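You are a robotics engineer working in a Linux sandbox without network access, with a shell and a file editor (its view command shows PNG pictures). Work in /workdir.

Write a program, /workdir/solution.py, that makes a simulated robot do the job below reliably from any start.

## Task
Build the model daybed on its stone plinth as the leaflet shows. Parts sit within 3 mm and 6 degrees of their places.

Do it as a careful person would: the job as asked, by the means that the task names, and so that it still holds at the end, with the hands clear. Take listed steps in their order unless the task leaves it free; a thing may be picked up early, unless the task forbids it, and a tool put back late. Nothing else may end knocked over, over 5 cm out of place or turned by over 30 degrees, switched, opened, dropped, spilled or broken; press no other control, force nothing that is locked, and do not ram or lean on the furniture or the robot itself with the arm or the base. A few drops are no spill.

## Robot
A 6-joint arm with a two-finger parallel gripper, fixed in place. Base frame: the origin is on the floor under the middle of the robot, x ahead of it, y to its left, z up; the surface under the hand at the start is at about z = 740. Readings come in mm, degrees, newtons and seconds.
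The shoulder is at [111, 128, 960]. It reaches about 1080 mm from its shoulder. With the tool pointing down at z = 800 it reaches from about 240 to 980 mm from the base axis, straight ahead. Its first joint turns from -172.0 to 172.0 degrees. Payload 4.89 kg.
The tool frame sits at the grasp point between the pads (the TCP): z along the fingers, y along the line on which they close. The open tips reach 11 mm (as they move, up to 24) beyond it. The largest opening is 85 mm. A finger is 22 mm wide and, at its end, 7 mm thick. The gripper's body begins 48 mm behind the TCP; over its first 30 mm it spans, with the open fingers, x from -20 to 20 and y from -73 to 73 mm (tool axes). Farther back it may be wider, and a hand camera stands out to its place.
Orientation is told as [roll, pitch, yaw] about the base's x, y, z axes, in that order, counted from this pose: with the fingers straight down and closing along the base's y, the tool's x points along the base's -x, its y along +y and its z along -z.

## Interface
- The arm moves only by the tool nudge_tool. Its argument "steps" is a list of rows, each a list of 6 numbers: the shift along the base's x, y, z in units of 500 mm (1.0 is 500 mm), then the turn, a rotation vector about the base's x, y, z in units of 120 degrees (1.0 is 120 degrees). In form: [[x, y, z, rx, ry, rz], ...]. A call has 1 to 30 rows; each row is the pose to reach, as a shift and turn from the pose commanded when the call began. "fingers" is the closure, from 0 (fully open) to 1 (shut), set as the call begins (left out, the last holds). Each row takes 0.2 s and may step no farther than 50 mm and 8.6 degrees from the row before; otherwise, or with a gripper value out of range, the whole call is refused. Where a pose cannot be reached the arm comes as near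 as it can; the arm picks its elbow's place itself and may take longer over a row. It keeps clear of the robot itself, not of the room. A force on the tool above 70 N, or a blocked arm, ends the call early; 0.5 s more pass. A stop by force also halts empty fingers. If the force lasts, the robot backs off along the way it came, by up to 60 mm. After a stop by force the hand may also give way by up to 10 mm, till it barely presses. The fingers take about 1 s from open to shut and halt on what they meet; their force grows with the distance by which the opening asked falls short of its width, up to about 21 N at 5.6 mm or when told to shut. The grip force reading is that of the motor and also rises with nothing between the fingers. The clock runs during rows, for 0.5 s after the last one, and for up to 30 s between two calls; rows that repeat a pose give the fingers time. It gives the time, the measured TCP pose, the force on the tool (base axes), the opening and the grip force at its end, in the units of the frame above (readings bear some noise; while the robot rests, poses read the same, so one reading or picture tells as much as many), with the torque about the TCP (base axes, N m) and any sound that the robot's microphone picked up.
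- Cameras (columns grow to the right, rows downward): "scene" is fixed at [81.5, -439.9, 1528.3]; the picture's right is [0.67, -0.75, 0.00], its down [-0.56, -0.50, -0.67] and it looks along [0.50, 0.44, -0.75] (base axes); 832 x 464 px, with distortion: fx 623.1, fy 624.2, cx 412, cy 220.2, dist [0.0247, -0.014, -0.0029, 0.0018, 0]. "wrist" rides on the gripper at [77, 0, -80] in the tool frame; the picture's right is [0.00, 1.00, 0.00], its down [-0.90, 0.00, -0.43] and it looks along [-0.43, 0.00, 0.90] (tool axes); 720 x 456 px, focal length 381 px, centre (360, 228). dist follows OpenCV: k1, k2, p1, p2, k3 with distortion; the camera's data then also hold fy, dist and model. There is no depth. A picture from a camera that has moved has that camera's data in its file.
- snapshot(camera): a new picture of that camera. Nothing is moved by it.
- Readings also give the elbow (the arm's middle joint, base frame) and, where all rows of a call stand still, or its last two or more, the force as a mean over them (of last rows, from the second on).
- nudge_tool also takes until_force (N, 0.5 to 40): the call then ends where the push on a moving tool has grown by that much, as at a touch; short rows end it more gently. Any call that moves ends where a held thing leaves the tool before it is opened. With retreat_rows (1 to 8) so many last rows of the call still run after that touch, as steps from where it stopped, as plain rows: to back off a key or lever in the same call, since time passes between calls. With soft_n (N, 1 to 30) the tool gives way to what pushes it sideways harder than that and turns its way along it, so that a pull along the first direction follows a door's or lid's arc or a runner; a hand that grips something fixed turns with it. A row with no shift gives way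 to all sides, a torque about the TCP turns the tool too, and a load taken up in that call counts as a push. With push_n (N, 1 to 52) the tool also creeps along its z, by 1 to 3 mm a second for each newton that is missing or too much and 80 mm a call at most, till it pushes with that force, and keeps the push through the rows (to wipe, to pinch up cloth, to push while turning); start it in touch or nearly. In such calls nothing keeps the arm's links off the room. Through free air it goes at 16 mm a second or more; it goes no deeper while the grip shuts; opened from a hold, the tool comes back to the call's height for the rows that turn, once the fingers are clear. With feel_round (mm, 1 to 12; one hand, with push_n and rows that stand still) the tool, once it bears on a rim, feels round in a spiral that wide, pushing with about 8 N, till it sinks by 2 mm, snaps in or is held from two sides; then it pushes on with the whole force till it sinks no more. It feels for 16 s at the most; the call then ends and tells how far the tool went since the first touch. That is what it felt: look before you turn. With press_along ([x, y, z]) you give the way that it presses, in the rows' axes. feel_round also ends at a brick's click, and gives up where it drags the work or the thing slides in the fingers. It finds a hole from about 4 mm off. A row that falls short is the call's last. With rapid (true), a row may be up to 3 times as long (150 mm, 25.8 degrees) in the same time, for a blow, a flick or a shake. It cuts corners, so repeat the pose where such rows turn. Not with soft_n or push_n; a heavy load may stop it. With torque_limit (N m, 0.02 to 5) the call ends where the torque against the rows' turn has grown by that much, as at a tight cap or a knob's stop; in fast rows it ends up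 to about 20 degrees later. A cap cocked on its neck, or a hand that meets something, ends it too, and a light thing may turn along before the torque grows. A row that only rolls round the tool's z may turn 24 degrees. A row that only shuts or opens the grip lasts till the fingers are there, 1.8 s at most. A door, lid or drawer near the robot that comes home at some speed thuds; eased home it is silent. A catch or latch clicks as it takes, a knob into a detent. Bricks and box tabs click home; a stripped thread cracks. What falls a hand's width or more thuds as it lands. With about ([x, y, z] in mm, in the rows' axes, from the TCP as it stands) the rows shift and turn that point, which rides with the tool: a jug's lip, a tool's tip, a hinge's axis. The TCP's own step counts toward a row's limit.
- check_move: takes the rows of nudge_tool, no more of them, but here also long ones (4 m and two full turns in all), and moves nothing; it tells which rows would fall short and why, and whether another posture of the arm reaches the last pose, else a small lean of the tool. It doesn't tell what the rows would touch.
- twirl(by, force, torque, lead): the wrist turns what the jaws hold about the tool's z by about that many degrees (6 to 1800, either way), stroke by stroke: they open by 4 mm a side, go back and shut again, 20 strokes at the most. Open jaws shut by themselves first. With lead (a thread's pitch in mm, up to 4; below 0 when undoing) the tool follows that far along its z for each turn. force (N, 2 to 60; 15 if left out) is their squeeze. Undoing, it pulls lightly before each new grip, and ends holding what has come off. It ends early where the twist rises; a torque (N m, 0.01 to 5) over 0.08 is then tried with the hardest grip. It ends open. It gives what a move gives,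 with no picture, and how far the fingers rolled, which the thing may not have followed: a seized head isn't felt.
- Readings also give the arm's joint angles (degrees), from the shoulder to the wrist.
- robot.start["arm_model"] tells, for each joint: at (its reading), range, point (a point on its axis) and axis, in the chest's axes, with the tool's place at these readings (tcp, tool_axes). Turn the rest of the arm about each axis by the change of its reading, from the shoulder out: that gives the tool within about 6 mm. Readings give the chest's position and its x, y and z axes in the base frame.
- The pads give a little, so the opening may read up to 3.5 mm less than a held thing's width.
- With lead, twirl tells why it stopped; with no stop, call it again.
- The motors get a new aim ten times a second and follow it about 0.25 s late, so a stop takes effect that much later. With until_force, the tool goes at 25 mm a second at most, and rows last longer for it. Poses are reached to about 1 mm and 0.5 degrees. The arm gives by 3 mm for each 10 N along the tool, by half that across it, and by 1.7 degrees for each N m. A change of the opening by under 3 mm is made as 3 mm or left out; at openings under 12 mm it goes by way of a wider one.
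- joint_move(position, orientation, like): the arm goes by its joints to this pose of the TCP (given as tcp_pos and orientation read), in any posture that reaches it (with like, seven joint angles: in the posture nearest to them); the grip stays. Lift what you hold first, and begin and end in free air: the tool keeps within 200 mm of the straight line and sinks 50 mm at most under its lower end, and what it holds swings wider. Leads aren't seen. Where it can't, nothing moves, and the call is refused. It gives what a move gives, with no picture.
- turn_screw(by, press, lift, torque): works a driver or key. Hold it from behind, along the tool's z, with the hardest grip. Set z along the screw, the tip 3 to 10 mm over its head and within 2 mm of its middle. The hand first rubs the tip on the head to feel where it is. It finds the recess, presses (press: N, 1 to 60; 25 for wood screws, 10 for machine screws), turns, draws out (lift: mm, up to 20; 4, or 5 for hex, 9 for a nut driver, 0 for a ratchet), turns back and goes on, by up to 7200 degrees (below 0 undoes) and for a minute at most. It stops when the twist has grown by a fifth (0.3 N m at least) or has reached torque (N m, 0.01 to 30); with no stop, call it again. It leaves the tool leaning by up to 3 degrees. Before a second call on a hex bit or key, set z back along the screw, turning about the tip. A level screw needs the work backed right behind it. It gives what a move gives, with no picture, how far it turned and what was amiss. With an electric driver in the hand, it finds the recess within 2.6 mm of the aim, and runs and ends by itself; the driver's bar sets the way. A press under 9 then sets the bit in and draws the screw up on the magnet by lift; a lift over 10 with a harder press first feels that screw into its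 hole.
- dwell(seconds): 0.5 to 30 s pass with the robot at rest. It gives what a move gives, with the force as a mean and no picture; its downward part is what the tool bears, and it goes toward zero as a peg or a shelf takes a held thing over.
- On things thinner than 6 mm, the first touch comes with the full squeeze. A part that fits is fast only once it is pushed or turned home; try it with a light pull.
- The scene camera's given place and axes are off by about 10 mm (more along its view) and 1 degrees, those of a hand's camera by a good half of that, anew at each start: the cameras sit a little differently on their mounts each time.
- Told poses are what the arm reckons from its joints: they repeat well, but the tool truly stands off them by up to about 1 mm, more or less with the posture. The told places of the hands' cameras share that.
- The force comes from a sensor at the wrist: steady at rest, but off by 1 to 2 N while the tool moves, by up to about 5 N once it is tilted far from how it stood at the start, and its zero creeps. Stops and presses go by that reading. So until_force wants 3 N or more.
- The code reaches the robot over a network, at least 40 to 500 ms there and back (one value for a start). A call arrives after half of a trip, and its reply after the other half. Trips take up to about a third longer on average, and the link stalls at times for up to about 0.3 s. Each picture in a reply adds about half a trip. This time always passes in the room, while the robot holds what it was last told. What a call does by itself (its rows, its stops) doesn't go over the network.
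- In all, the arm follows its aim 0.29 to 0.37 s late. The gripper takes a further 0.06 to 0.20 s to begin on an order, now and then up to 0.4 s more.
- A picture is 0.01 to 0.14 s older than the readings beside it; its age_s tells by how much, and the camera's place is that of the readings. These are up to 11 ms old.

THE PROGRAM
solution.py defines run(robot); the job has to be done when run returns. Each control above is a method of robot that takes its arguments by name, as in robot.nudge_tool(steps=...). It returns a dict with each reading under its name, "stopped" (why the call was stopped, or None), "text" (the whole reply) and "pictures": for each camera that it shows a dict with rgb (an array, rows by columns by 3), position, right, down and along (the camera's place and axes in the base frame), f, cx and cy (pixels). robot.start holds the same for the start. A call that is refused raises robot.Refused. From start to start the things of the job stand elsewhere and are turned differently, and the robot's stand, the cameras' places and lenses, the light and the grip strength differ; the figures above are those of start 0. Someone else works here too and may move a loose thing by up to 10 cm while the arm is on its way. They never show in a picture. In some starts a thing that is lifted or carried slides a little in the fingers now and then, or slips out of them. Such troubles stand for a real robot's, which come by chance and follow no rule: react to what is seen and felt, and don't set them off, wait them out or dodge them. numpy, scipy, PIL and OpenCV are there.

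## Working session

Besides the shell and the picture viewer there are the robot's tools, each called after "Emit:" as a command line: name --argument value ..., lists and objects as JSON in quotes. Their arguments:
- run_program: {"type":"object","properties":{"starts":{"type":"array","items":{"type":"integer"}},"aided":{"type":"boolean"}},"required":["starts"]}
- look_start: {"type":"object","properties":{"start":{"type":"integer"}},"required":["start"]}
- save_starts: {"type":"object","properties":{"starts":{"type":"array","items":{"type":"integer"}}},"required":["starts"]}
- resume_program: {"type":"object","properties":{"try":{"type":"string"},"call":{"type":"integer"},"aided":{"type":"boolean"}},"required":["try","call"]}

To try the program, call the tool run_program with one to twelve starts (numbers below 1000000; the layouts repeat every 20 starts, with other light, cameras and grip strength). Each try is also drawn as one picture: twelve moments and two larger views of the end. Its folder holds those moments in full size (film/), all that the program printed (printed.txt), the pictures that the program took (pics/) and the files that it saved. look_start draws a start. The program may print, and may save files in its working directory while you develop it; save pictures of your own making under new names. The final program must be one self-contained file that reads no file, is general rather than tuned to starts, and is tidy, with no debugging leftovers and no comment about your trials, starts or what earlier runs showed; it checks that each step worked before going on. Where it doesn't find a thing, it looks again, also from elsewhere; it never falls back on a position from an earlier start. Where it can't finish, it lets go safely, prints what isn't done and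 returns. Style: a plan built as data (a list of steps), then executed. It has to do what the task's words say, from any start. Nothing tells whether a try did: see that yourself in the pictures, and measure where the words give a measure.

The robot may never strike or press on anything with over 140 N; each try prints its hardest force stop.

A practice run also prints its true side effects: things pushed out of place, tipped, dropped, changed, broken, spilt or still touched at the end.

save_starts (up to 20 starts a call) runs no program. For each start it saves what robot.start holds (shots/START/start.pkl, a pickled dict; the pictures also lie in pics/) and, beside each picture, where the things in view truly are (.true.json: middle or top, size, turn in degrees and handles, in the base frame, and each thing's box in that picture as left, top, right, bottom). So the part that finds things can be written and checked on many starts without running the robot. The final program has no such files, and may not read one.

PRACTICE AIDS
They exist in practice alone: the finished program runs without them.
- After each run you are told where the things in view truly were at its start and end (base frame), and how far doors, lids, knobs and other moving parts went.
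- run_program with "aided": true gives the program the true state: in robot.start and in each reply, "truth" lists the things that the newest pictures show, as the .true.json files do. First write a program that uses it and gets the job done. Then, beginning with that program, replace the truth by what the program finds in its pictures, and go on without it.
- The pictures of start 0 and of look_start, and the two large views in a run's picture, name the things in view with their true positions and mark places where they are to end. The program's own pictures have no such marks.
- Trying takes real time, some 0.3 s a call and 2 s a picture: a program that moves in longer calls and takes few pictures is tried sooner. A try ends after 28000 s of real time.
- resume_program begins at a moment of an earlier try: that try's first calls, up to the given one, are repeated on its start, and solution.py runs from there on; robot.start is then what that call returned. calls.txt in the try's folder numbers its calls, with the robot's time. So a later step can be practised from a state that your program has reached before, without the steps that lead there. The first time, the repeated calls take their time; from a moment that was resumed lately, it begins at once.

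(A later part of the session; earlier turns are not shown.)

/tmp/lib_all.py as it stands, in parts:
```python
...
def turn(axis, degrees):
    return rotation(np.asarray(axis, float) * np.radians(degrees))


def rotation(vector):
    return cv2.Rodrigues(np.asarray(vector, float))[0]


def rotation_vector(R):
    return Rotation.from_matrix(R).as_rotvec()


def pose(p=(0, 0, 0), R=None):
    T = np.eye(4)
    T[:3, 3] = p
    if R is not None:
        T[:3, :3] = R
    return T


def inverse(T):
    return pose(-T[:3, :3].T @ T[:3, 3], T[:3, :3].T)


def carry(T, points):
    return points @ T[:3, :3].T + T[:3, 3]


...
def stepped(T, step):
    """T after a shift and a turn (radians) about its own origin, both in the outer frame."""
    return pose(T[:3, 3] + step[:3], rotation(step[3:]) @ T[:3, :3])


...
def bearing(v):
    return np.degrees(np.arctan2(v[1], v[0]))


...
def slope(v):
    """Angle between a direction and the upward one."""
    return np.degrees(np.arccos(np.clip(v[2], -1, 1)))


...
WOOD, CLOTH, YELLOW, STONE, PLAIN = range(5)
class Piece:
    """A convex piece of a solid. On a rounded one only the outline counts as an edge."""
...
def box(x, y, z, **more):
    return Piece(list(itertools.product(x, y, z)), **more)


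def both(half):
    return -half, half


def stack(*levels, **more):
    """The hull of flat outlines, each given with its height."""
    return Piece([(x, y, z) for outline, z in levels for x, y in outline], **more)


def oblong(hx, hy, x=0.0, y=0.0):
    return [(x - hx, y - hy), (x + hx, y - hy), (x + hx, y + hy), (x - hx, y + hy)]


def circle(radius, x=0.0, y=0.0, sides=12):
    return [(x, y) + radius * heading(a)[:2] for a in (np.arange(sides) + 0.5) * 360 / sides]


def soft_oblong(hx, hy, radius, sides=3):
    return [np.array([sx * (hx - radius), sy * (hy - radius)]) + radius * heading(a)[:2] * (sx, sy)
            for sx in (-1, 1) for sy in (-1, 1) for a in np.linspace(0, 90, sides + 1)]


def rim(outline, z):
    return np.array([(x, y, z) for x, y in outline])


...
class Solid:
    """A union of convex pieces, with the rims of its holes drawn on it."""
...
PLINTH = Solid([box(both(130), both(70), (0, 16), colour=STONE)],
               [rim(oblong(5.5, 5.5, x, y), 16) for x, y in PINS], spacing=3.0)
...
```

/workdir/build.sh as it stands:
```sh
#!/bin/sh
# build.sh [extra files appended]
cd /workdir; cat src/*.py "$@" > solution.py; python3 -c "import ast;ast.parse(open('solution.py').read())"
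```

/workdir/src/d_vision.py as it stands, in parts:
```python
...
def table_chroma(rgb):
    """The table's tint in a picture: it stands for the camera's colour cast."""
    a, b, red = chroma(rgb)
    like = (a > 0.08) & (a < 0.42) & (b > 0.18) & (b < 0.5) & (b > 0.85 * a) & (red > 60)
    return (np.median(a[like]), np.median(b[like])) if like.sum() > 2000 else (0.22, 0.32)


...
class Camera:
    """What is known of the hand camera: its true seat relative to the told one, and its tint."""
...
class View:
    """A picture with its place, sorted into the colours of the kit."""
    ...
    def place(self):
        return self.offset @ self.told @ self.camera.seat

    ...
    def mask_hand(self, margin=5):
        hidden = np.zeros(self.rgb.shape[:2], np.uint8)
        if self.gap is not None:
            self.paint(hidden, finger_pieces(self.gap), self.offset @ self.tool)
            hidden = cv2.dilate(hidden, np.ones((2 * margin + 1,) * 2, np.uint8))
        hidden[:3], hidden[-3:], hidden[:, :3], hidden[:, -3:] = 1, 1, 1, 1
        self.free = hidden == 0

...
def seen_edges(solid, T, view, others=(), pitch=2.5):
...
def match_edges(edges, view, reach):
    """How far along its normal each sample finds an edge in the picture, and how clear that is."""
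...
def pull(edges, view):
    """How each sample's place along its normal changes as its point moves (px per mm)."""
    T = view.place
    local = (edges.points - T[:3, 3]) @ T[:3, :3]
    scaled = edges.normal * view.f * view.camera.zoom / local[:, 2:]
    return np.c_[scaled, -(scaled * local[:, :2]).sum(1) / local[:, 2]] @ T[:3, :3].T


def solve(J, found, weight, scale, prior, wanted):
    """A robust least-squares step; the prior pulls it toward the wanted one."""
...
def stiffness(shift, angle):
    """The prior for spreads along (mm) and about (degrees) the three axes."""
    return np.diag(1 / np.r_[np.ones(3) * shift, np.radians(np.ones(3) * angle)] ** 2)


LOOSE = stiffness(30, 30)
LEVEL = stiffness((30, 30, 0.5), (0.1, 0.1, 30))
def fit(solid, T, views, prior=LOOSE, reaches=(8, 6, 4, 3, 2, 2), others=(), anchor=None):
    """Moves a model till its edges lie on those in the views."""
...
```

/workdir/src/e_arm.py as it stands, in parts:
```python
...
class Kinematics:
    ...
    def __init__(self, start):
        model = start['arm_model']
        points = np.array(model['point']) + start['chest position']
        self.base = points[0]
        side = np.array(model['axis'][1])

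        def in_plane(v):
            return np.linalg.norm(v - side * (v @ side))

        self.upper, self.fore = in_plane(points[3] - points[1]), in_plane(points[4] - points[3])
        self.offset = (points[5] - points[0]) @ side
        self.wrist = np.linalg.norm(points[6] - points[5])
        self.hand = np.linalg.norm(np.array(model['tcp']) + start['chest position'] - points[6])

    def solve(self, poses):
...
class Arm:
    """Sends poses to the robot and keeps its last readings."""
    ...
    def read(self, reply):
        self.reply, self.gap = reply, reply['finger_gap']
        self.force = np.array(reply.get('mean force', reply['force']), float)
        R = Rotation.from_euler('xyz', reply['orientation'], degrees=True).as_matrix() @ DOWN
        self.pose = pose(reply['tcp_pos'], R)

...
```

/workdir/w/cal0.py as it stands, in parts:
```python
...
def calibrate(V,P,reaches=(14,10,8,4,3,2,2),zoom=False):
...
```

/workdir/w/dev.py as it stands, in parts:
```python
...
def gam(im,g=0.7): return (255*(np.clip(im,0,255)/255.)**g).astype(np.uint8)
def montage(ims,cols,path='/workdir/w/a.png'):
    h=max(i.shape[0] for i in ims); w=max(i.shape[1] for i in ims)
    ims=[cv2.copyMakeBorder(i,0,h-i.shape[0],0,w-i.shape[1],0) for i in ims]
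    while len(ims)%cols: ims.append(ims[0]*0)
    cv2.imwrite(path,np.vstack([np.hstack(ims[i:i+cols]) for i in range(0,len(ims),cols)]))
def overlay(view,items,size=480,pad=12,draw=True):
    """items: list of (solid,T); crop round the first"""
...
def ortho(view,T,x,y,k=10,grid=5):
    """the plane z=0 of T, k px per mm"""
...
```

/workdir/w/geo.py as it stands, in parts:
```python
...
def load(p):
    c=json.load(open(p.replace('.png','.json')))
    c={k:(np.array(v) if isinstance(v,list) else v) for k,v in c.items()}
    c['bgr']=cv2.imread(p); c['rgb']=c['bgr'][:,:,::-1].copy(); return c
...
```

```bash
cd /workdir; python3 - <<'E'
s=open('src/e_arm.py').read()
s=s.replace("""        self.wrist = np.linalg.norm(points[6] - points[5])
        self.hand = np.linalg.norm(np.array(model['tcp']) + start['chest position'] - points[6])
""","""        to_tcp = np.array(model['tcp']) + start['chest position'] - points[5]
        self.wrist, self.hand = abs(to_tcp @ model['axis'][5]), abs(to_tcp @ model['axis'][6])
""")
open('src/e_arm.py','w').write(s)
s=open('src/d_vision.py').read()
s+='''def calibrate(camera, views, plinth, reaches):
    """Fits the camera's seat and the plinth's pose together. Returns that pose and the misfit (px)."""
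    prior = np.diag(np.r_[np.diag(stiffness(30, (0.3, 0.3, 30))), np.diag(stiffness(10, 2))])
    for reach in reaches:
        rows = []
        for view in views:
            edges = seen_edges(PLINTH, plinth, view)
            if edges is not None:
                C, g = view.place, pull(edges, view)
                own, local = g @ C[:3, :3], carry(inverse(C), edges.points)
                J = np.c_[g, np.cross(edges.points - plinth[:3, 3], g), -own, -np.cross(local, own)]
                rows.append((J, *match_edges(edges, view, reach)))
        J, found, weight = (np.concatenate(column) for column in zip(*rows))
        step, _ = solve(J, found, weight * 2 / reach ** 2, 0.45 * reach, prior, np.zeros(12))
        plinth = stepped(plinth, step[:6])
        camera.seat = camera.seat @ pose(step[6:9], rotation(step[9:]))
        for view in views:
            view.mask_hand()
    return plinth, np.sqrt(np.average((found - J @ step) ** 2, weights=weight + 1e-9))


'''
open('src/d_vision.py','w').write(s)
E
cat >> w/dev.py <<'E'
def mkview(d,cam):
    T=d['told']; v=View(dict(rgb=d['rgb'],position=T[:3,3],right=T[:3,0],down=T[:3,1],along=T[:3,2],f=380.8,cx=360.,cy=228.),cam,d['gap']); return v
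def loadrun(name,P):
    L=pickle.load(open(glob.glob(f'/workdir/runs/{name}*/log.pkl')[0],'rb'))
    cam=Camera(table_chroma(L[0][1]['rgb'])); D={}
    for t,d in L: D.setdefault(t,[]).append(mkview(d,cam) if 'told' in d else d)
    P,r=calibrate(cam,D['cal'],P,(14,10,8,4,3,2,2))
    print('cal',P[:3,3],cam.seat[:3,3],np.degrees(rotation_vector(cam.seat[:3,:3])),r)
    for k in D:
        for v in D[k]:
            if isinstance(v,View): v.mask_hand()
    return D,cam,P
E
cat > w/t.py <<'E'
exec(open('/workdir/w/dev.py').read())
D,cam,P=loadrun('008',pose((574,81,740),turn(Z,-91)))
print({k:len(v) for k,v in D.items()})
ims=[]
for k in ('back','lap','armr'):
    ims.append(gam(D[k][0]['rgb'][60:360,:,::-1]))
    v=D[k+'held'][0]; im=gam(v.rgb[:,:,::-1]).copy(); c,_=cv2.findContours((~v.free).astype(np.uint8),cv2.RETR_LIST,cv2.CHAIN_APPROX_NONE); cv2.drawContours(im,c,-1,(0,255,0)); ims.append(im[60:])
montage(ims,2)
E
python3 w/t.py
```

```text
cal [573.5   80.72 740.  ] [  0.73   0.43 -10.57] [-0.42 -0.59  0.16] 0.34153578771044174
{'cal': 6, 'leg': 4, 'table': 3, 'frame': 3, 'arm': 4, 'sapron': 3, 'lapron': 3, 'bolster': 2, 'pad': 1, 'backheld': 1, 'back': 1, 'lapheld': 1, 'lap': 1, 'armrheld': 1, 'armr': 1}
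```

View /workdir/w/a.png

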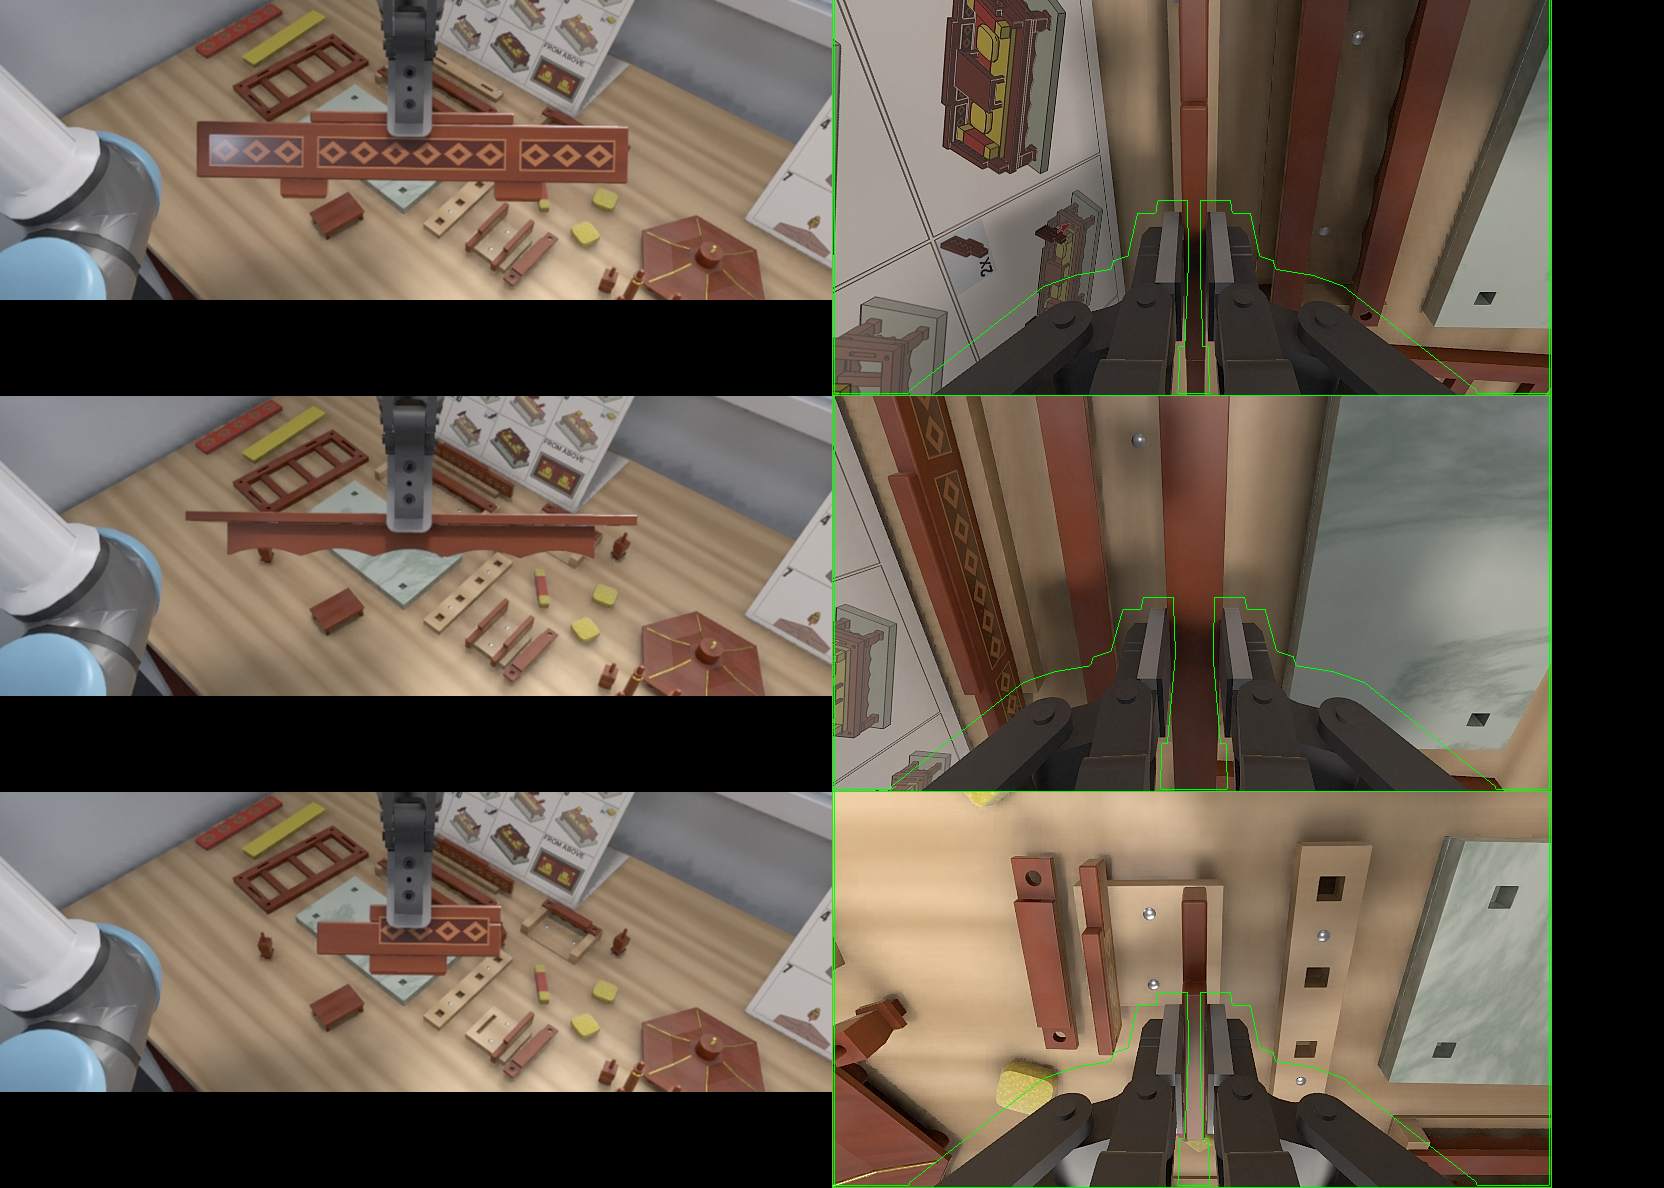

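```bash
cd /workdir; cat > w/t.py <<'E'
exec(open('/workdir/w/dev.py').read())
D,cam,P=loadrun('008',pose((574,81,740),turn(Z,-91)))
ims=[]
for k,x0,x1,y0,y1 in (('back',185,640,160,270),('lap',180,645,165,230),('armr',300,520,160,255)):
    d=D[k][0]
    K=np.array([[d['f'],0,d['cx']],[0,d['fy'],d['cy']],[0,0,1]])
    im=cv2.undistort(d['rgb'][:,:,::-1].copy(),K,d['dist'])
    im=cv2.resize(gam(im[y0:y1,x0:x1]),None,fx=3.5,fy=3.5,interpolation=cv2.INTER_CUBIC)
    ims.append(cv2.copyMakeBorder(im,0,0,0,1630-im.shape[1],0))
cv2.imwrite('w/a.png',np.vstack(ims))
ims=[]
# leg, mid-planes
Lp=pose((423,185,740),turn(Z,-143))
for v,a in zip(D['leg'],(0,90,180,0)):
    c=carry(inverse(Lp),v.place[:3,3]); az=np.round(bearing(c)/90)*90
    for off in (9,0):
        T=Lp@pose((0,0,0),turn(Z,az+90))@pose((0,-off,0),turn(X,90))
        ims.append(ortho(v,T,(-16,16),(-8,68),8))
montage(ims[:6],6,'w/b.png')
E
python3 w/t.py
```

```text
cal [573.5   80.72 740.  ] [  0.73   0.43 -10.57] [-0.42 -0.59  0.16] 0.34153578771044174
```

View /workdir/w/a.png

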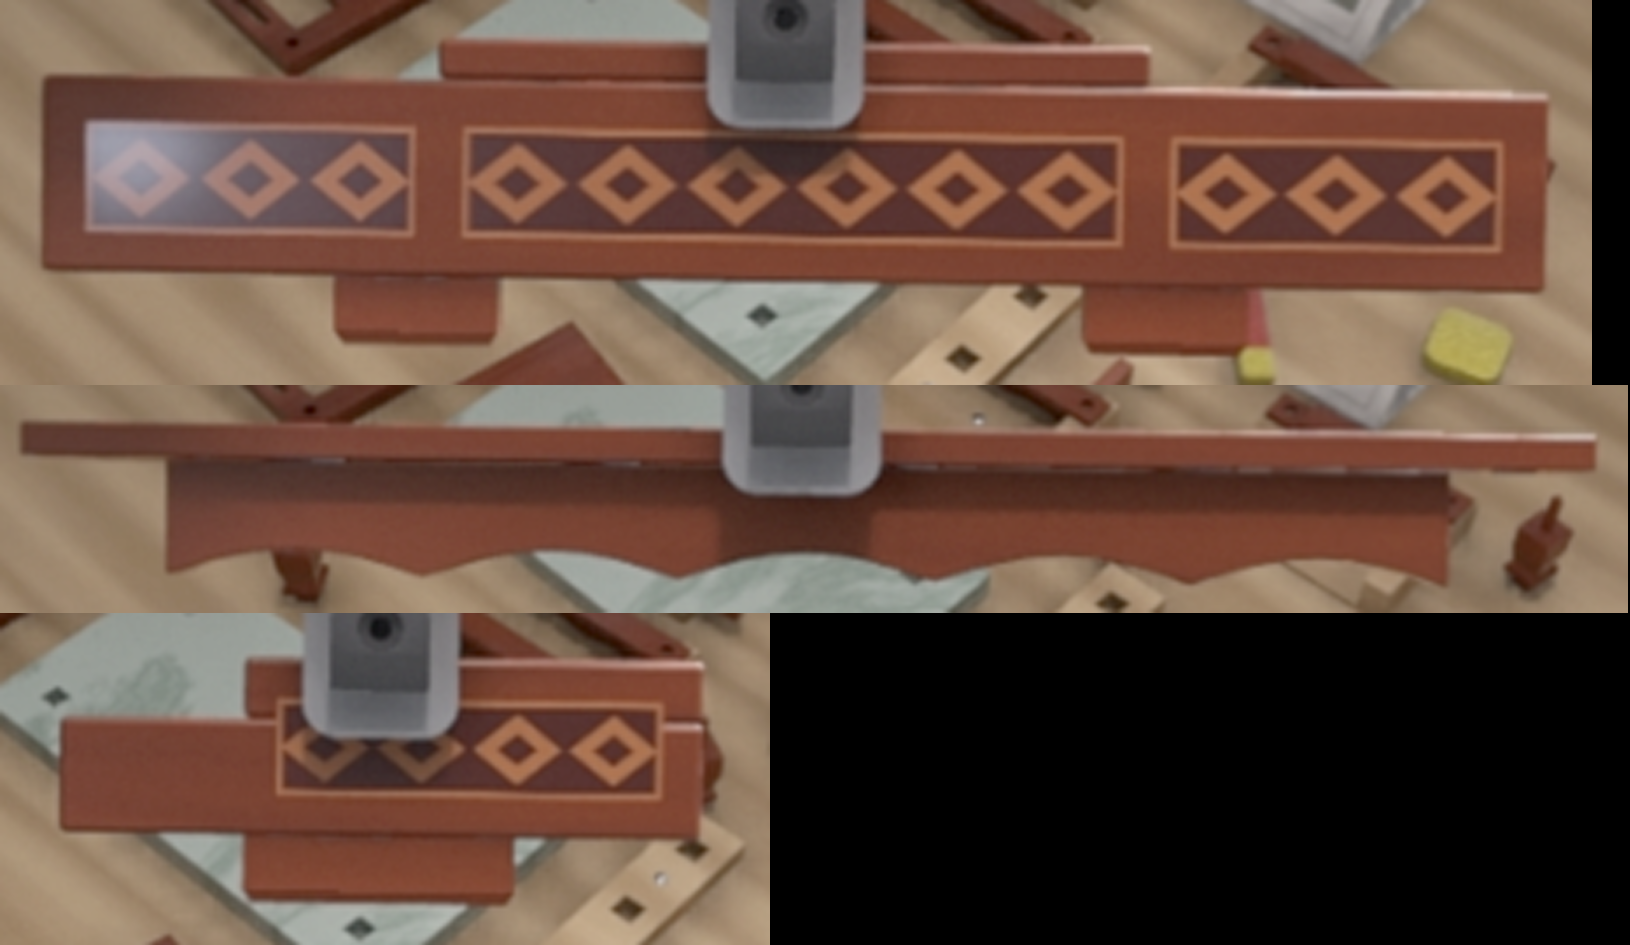

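View /workdir/w/b.png

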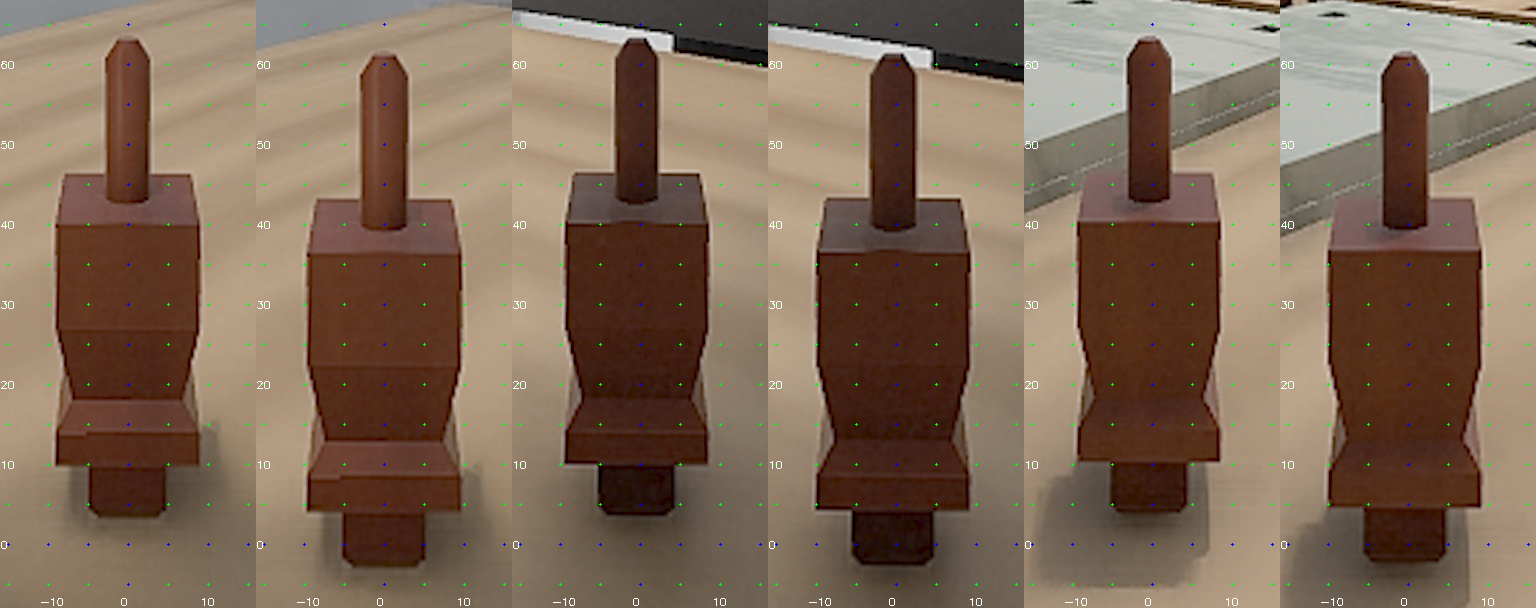

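```bash
cd /workdir; cat > w/t.py <<'E'
exec(open('/workdir/w/dev.py').read())
D,cam,P=loadrun('008',pose((574,81,740),turn(Z,-91)))
F=Solid([box(both(115),(-56,-38),(0,12)),box(both(115),(38,56),(0,12)),box((-115,-97),both(38),(0,12)),box((97,115),both(38),(0,12))])
T=fit(F,pose((604,307,740),turn(Z,-5)),D['frame'],LEVEL,(4,3,2,2)); print(T[:3,3],bearing(T[:3,0]))
a=ortho(D['frame'][0],T@pose((0,0,12)),(-120,120),(-60,60),6.8)
b=ortho(D['frame'][1],T@pose((0,38,0),turn(X,90)),(-120,120),(-5,20),6.8)
c=ortho(D['frame'][2],T@pose((0,38,0),turn(X,90)),(-120,120),(-5,20),6.8)
cv2.imwrite('w/a.png',np.vstack([a,c]))
pickle.dump(T,open('w/frameT.pkl','wb'))
ims=[gam(v.rgb[::-1,::-1,::-1])[130:340,190:530] for v in D['table']+D['sapron']+D['bolster']]
montage([cv2.resize(i,None,fx=1.5,fy=1.5,interpolation=cv2.INTER_CUBIC) for i in ims],3,'w/b.png')
E
python3 w/t.py
```

```text
cal [573.5   80.72 740.  ] [  0.73   0.43 -10.57] [-0.42 -0.59  0.16] 0.34153578771044174
[603.69 306.5  739.94] -5.444571744684069
```

View /workdir/w/a.png

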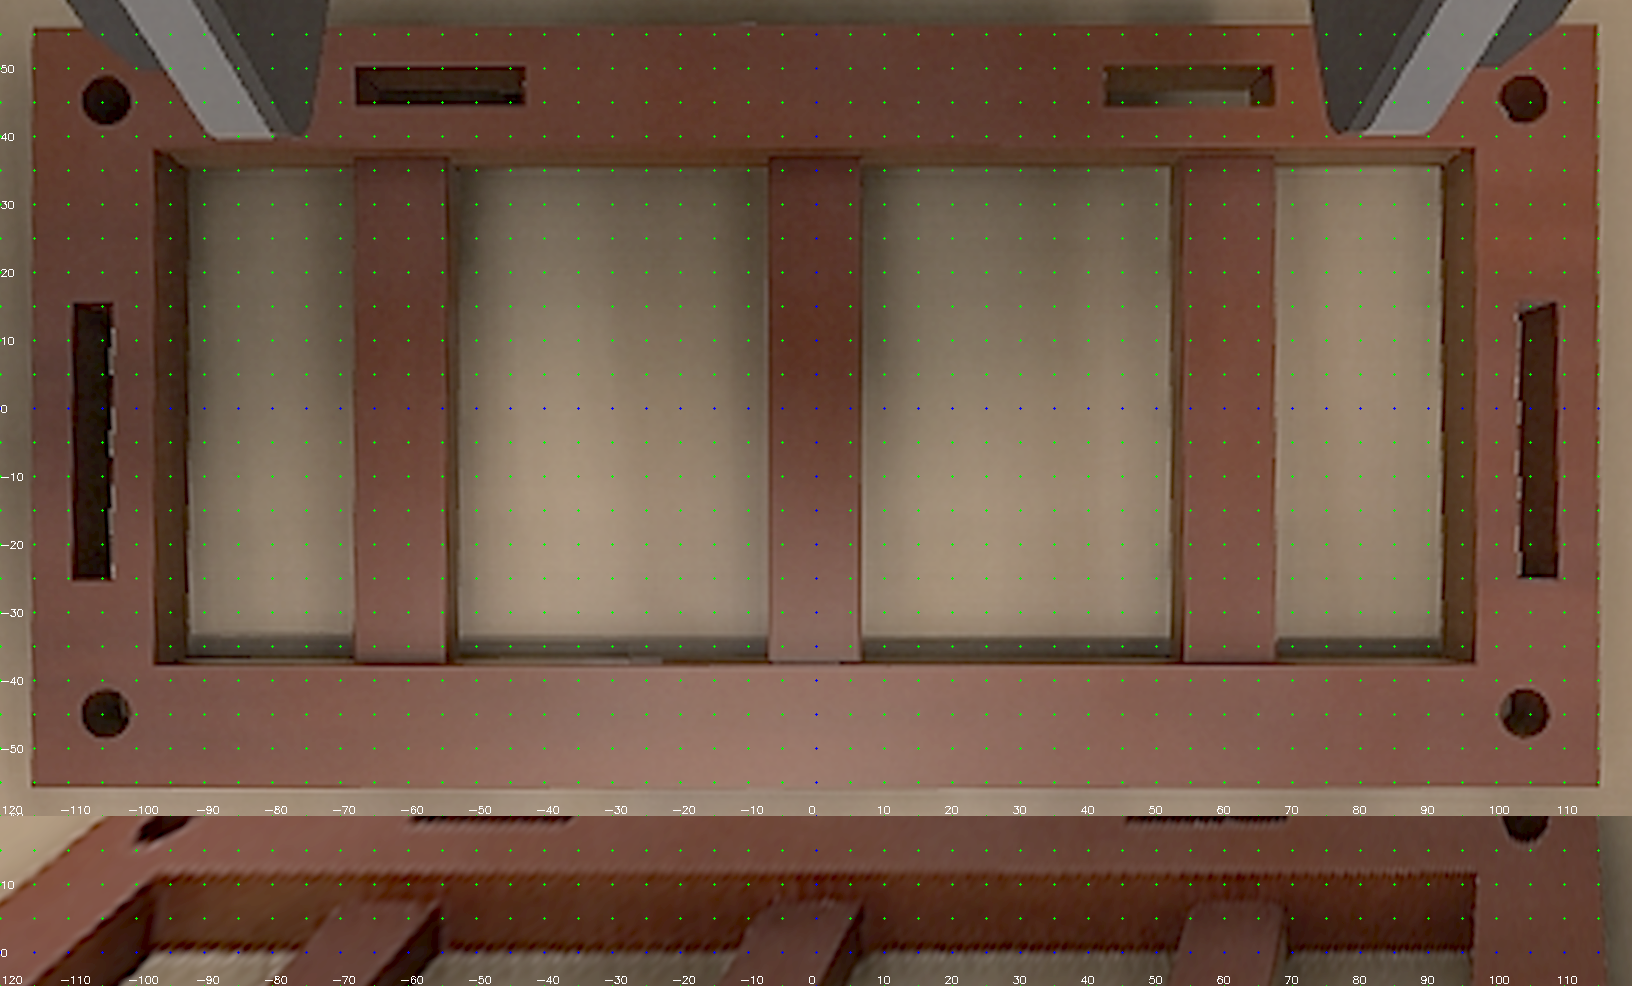

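View /workdir/w/b.png

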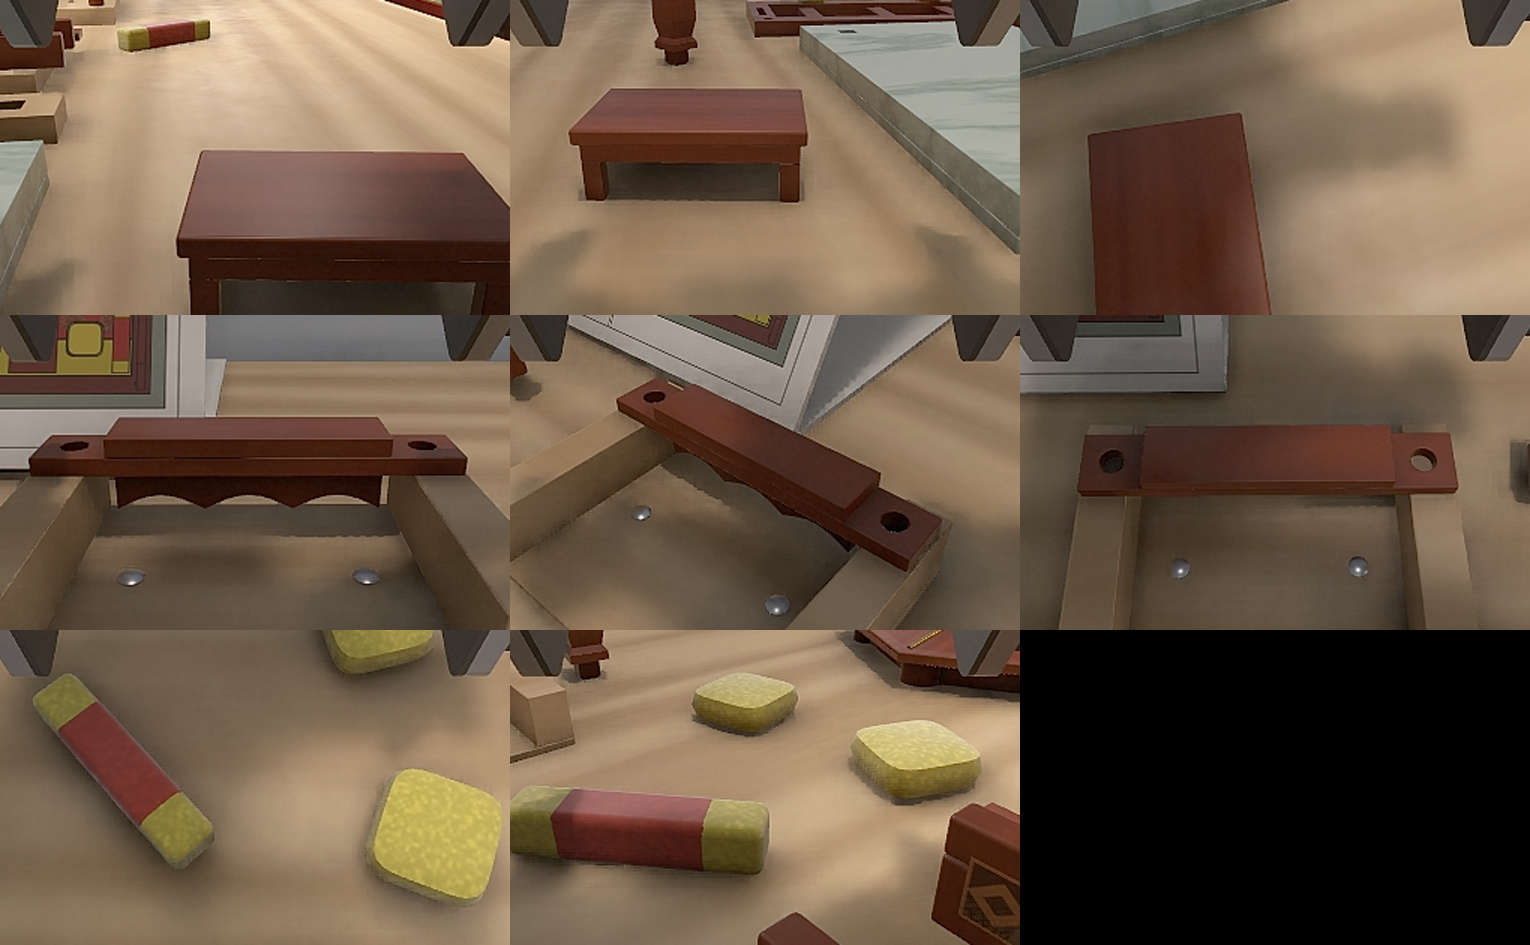

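```bash
cd /workdir; cat > src/c_parts.py <<'E'
# ---------------------------------------------------------------- the kit

PIN_X, PIN_Y = 104.0, 45.0
PINS = [(x, y) for x in both(PIN_X) for y in both(PIN_Y)]


def tenon(hx, hy, x=0.0):
    return stack((oblong(hx - 1, hy - 1, x), 0), (oblong(hx, hy, x), 1.5), (oblong(hx, hy, x), 10))


def valance(half, arcs, top):
    """The scalloped board under an apron."""
    span = 2 * half / arcs
    pieces = [box(both(half), both(3), (3.6, top))]
    for x in np.linspace(-half, half, arcs + 1):
        ends = [(np.clip(x + dx, -half, half), z) for dx, z in ((0, 0), (-0.3 * span, 3.6), (0.3 * span, 3.6))]
        pieces.append(Piece([(px, y, z) for px, z in ends for y in both(3)]))
    return pieces


def padded(hx, hy, height, colour, x=0.0, bevel=1.2):
    def outline(inset):
        return [p + (x, 0) for p in soft_oblong(hx - inset, hy - inset, 1.5, 1)]
    return stack((outline(bevel), 0), (outline(0), bevel), (outline(0), height - bevel),
                 (outline(bevel), height), colour=colour, rounded=True)


PLINTH = Solid([box(both(130), both(70), (0, 16), colour=STONE)],
               [rim(oblong(5.5, 5.5, x, y), 16) for x, y in PINS], spacing=3.0)
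LEG = Solid([tenon(5, 5),
             stack((oblong(9, 9), 10), (oblong(9, 9), 14), (oblong(7, 7), 17)),
             stack((oblong(7, 7), 17), (oblong(9, 9), 27), (oblong(9, 9), 40)),
             stack((circle(3.05), 40), (circle(3.05), 58), (circle(1.5), 61), rounded=True)], spacing=1.0)
SHORT_APRON = Solid([box(both(54), both(9), (12, 17)), box(both(35.5), both(9), (17, 22)),
                     *valance(35, 3, 12)],
                    [rim(circle(3.6, x), z) for x in both(PIN_Y) for z in (12, 17)], spacing=1.5)
LONG_APRON = Solid([box(both(113), both(9), (17, 22)), *valance(94, 5, 17)],
                   [rim(circle(3.6, x), z) for x in both(PIN_X) for z in (17, 22)])
FRAME = Solid([box(both(115), (s * 38, s * 56), (0, 12)) for s in (-1, 1)]
              + [box((s * 97, s * 115), both(38), (0, 12)) for s in (-1, 1)]
              + [box((x - 7, x + 7), both(38), (0, 8)) for x in (-62, 0, 62)],
              [rim(circle(3.6, x, y), 12) for x, y in PINS]
              + [rim(oblong(12.5, 3, x, 47), 12) for x in both(55)]
              + [rim(oblong(3, 20.5, x, -5), 12) for x in both(106)], spacing=3.0)
RED_PAD, YELLOW_PAD = (Solid([padded(96.5, 18.5, 12, colour)], spacing=3.0) for colour in (CLOTH, YELLOW))
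BOLSTER = Solid([stack(*[(oblong(hx, 8 - inset, x), z) for inset, z in ((1.5, 0), (0, 1.5), (0, 13.5), (1.5, 15))],
                       colour=colour, rounded=True)
                 for hx, x, colour in ((6.5, -28.5, YELLOW), (22, 0, CLOTH), (6.5, 28.5, YELLOW))],
                spacing=1.5)
CUSHION = Solid([stack(*[(soft_oblong(half, half, 7.5), z) for half, z in ((16, 0), (18, 4), (18, 10), (16, 14))],
                       colour=YELLOW, rounded=True)], spacing=1.5)
LOW_TABLE = Solid([box(both(35), both(23), (20, 24)), box(both(33), both(21), (15, 20))]
                  + [stack((oblong(3, 3, x, y), 0), (oblong(3, 3, x, y), 15))
                     for x in both(30) for y in both(18)], spacing=1.5)
BACKREST = Solid([box(both(110), both(4), (10, 39)), box(both(52), both(4), (39, 45)),
                  tenon(12, 2.5, -55), tenon(12, 2.5, 55)])
ARMREST = Solid([box(both(47), both(4), (10, 27)), box((-20, 47), both(4), (27, 36)), tenon(20, 2.5)],
                spacing=1.5)


E
cat > w/t.py <<'E'
exec(open('/workdir/w/dev.py').read())
D,cam,P=loadrun('008',pose((574,81,740),turn(Z,-91)))
def show(n,T): print(n,T[:3,3],bearing(T[:3,0]).round(2),slope(T[:3,2]).round(2))
ims=[]
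def do(n,S,T,V,prior=LEVEL,k=2,reaches=(12,10,8,6,4,3,2,2)):
    T=fit(S,T,V,prior,reaches); show(n,T)
    for v in V[:k]: ims.append(overlay(v,[(S,T)],540))
    return T
v=D['table'][2]; m=(v.colours[...,0]>.5)&v.free; n,lab,st,ce=cv2.connectedComponentsWithStats(m.astype(np.uint8)); i=1+st[1:,4].argmax()
C=v.place; d=C[:3,:3]@np.r_[(ce[i]-v.centre)/v.f,1]; p=C[:3,3]+d*(764-C[2,3])/d[2]; print(p)
T=do('table',LOW_TABLE,pose((p[0],p[1],740),turn(Z,-12)),D['table'],k=2)
do('sap',SHORT_APRON,pose((815,-142,750),turn(Z,-90)),D['sapron'],LOOSE,k=2,reaches=(4,3,2,2))
do('bol',BOLSTER,pose((676,-182,740),turn(Z,42)),D['bolster'])
do('cus',CUSHION,pose((655,-274,740),turn(Z,158)),D['bolster'])
do('leg',LEG,pose((423,185,740),turn(Z,-143)),D['leg'][3:]+D['leg'][:3],LOOSE,k=1)
montage(ims,3)
E
python3 w/t.py
```

```text
cal [573.5   80.72 740.  ] [  0.73   0.43 -10.57] [-0.42 -0.59  0.16] 0.34153578771044174
[421.4   19.86 764.  ]
table [424.86  18.83 739.8 ] -11.73 0.06
sap [ 815.41 -141.48  749.87] -89.97 0.1
bol [ 676.47 -181.22  740.06] 42.09 0.02
cus [ 654.84 -273.93  739.42] 158.73 0.01
leg [423.34 184.83 740.18] -144.05 0.11
```

View /workdir/w/a.png

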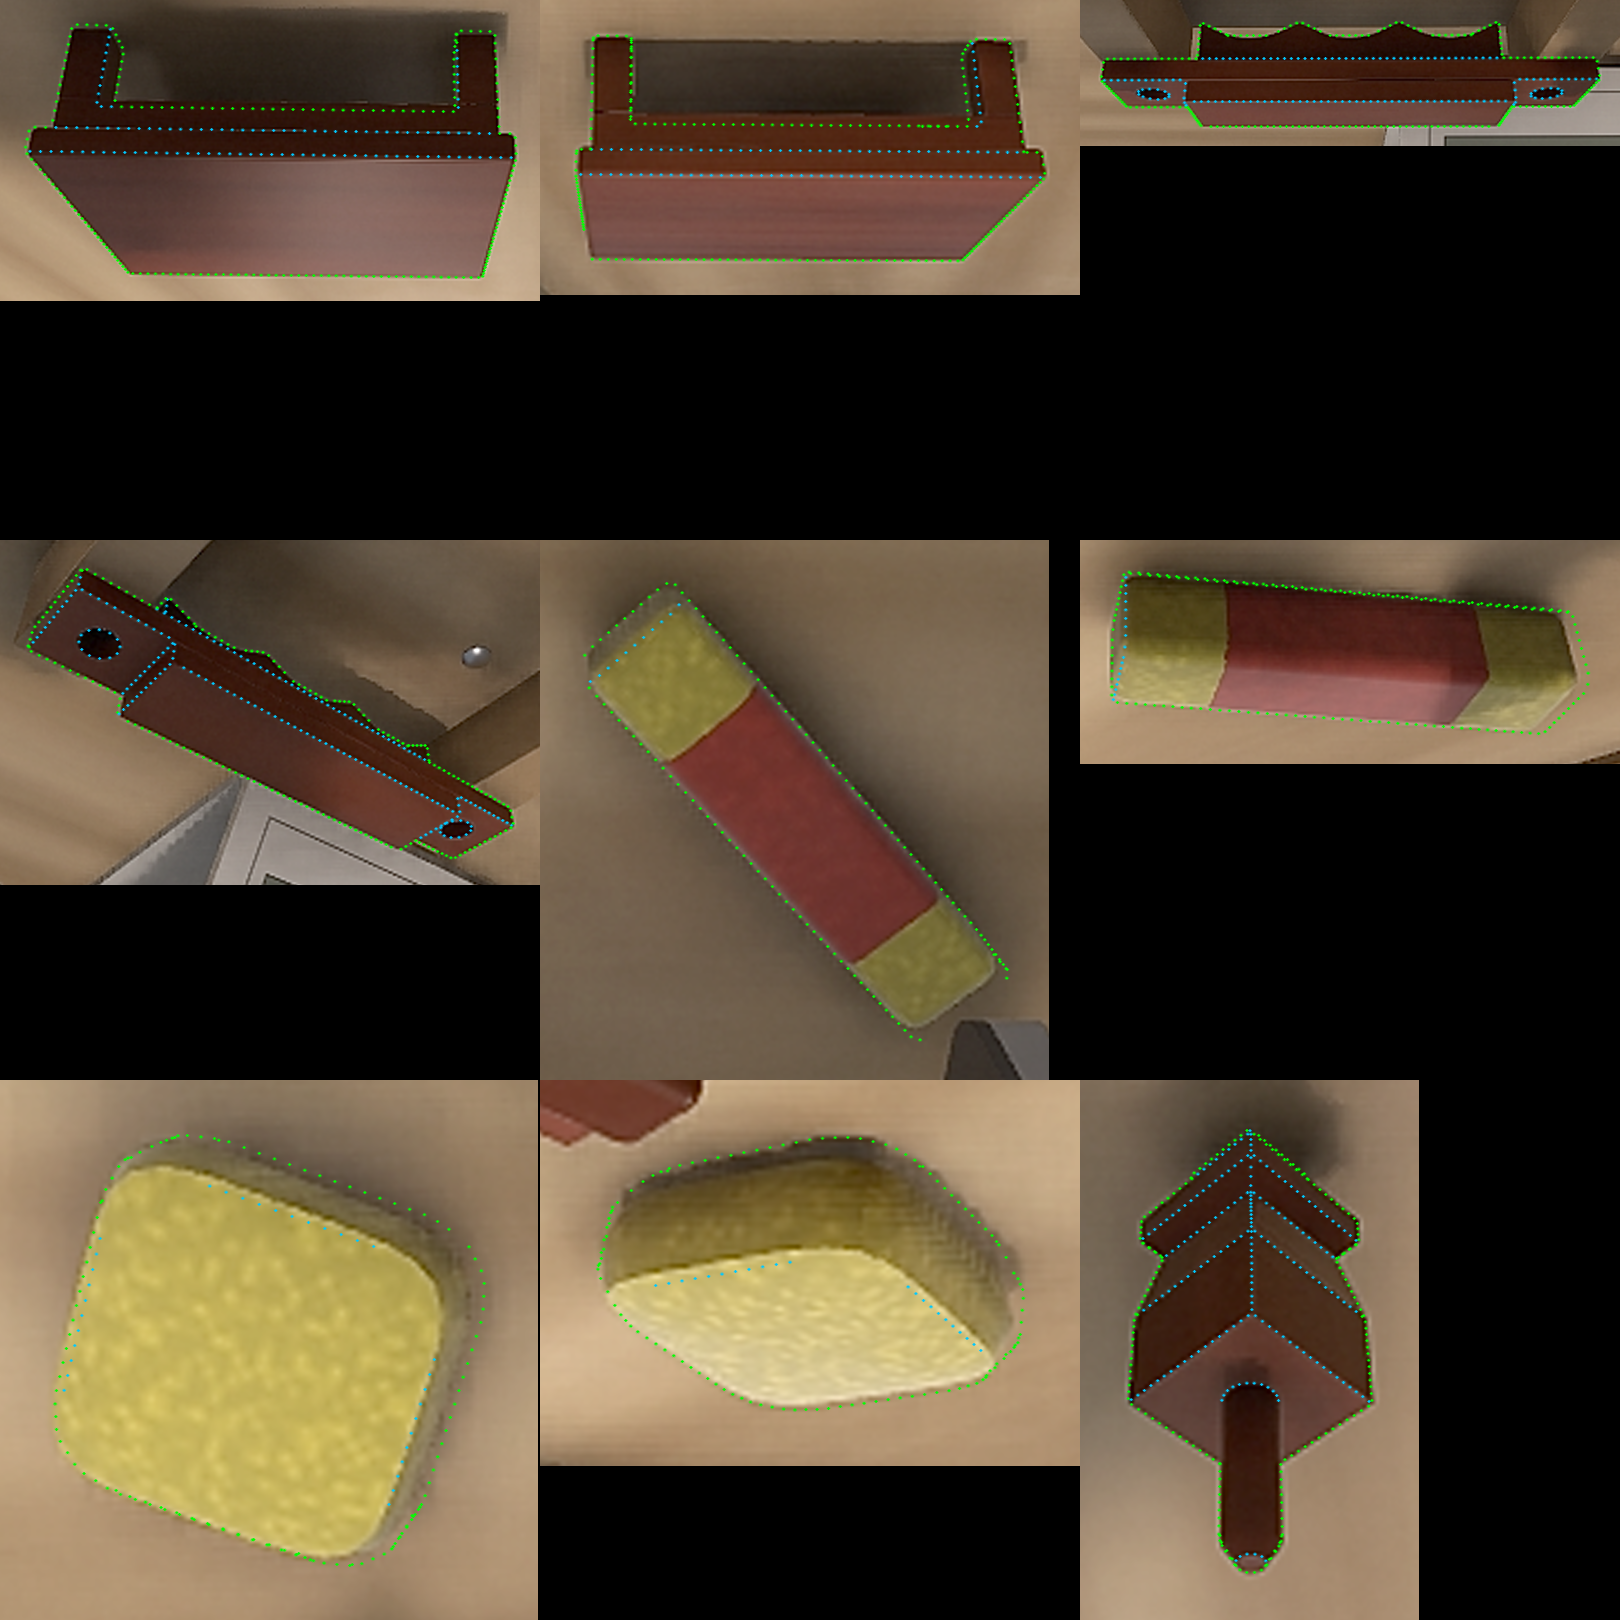

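```bash
cd /workdir; python3 - <<'E'
s=open('src/c_parts.py').read()
s=s.replace("box(both(33), both(21), (15, 20))]","box(both(33), both(21), (14, 20))]").replace("(oblong(3, 3, x, y), 15))","(oblong(3, 3, x, y), 14))")
s=s.replace("""for half, z in ((16, 0), (18, 4), (18, 10), (16, 14))""","""for half, z in ((15.5, 0), (17.3, 7), (16.5, 13.6))""")
s=s.replace("oblong(hx, 8 - inset, x), z) for inset, z in ((1.5, 0), (0, 1.5), (0, 13.5), (1.5, 15))","oblong(hx, 7.7 - inset, x), z) for inset, z in ((1.8, 0), (0, 2), (0, 12.8), (1.8, 14.8))")
s=s.replace("((6.5, -28.5, YELLOW), (22, 0, CLOTH), (6.5, 28.5, YELLOW))","((6.3, -28.3, YELLOW), (22, 0, CLOTH), (6.3, 28.3, YELLOW))")
open('src/c_parts.py','w').write(s)
E
cat > w/t.py <<'E'
exec(open('/workdir/w/dev.py').read())
D,cam,P=loadrun('008',pose((574,81,740),turn(Z,-91)))
O=lambda z:pose((805,83,740+z),turn(Z,-90))
a=ortho(D['lapron'][1],O(22),(-130,130),(-140,20),3.1,10)
b=ortho(D['sapron'][2],O(22),(155,295),(-75,45),3.1*1.33,10)
c=ortho(D['armrheld'][0],O(12),(150,330),(-350,-150),3.1,10)
d=ortho(D['arm'][3],O(12),(150,330),(-350,-150),3.1,10)
e=ortho(D['backheld'][0],O(12),(-110,110),(-30,30),3.1,10)
f=ortho(D['lapron'][0],O(12),(-110,110),(-30,30),3.1,10)
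g=ortho(D['lapron'][1],O(3),(-130,130),(-140,20),3.1,10)
montage([a,b,c,d,np.vstack([e,f]),g],2)
E
python3 w/t.py
```

```text
cal [573.5   80.72 740.  ] [  0.73   0.43 -10.57] [-0.42 -0.59  0.16] 0.34153578771044174
```

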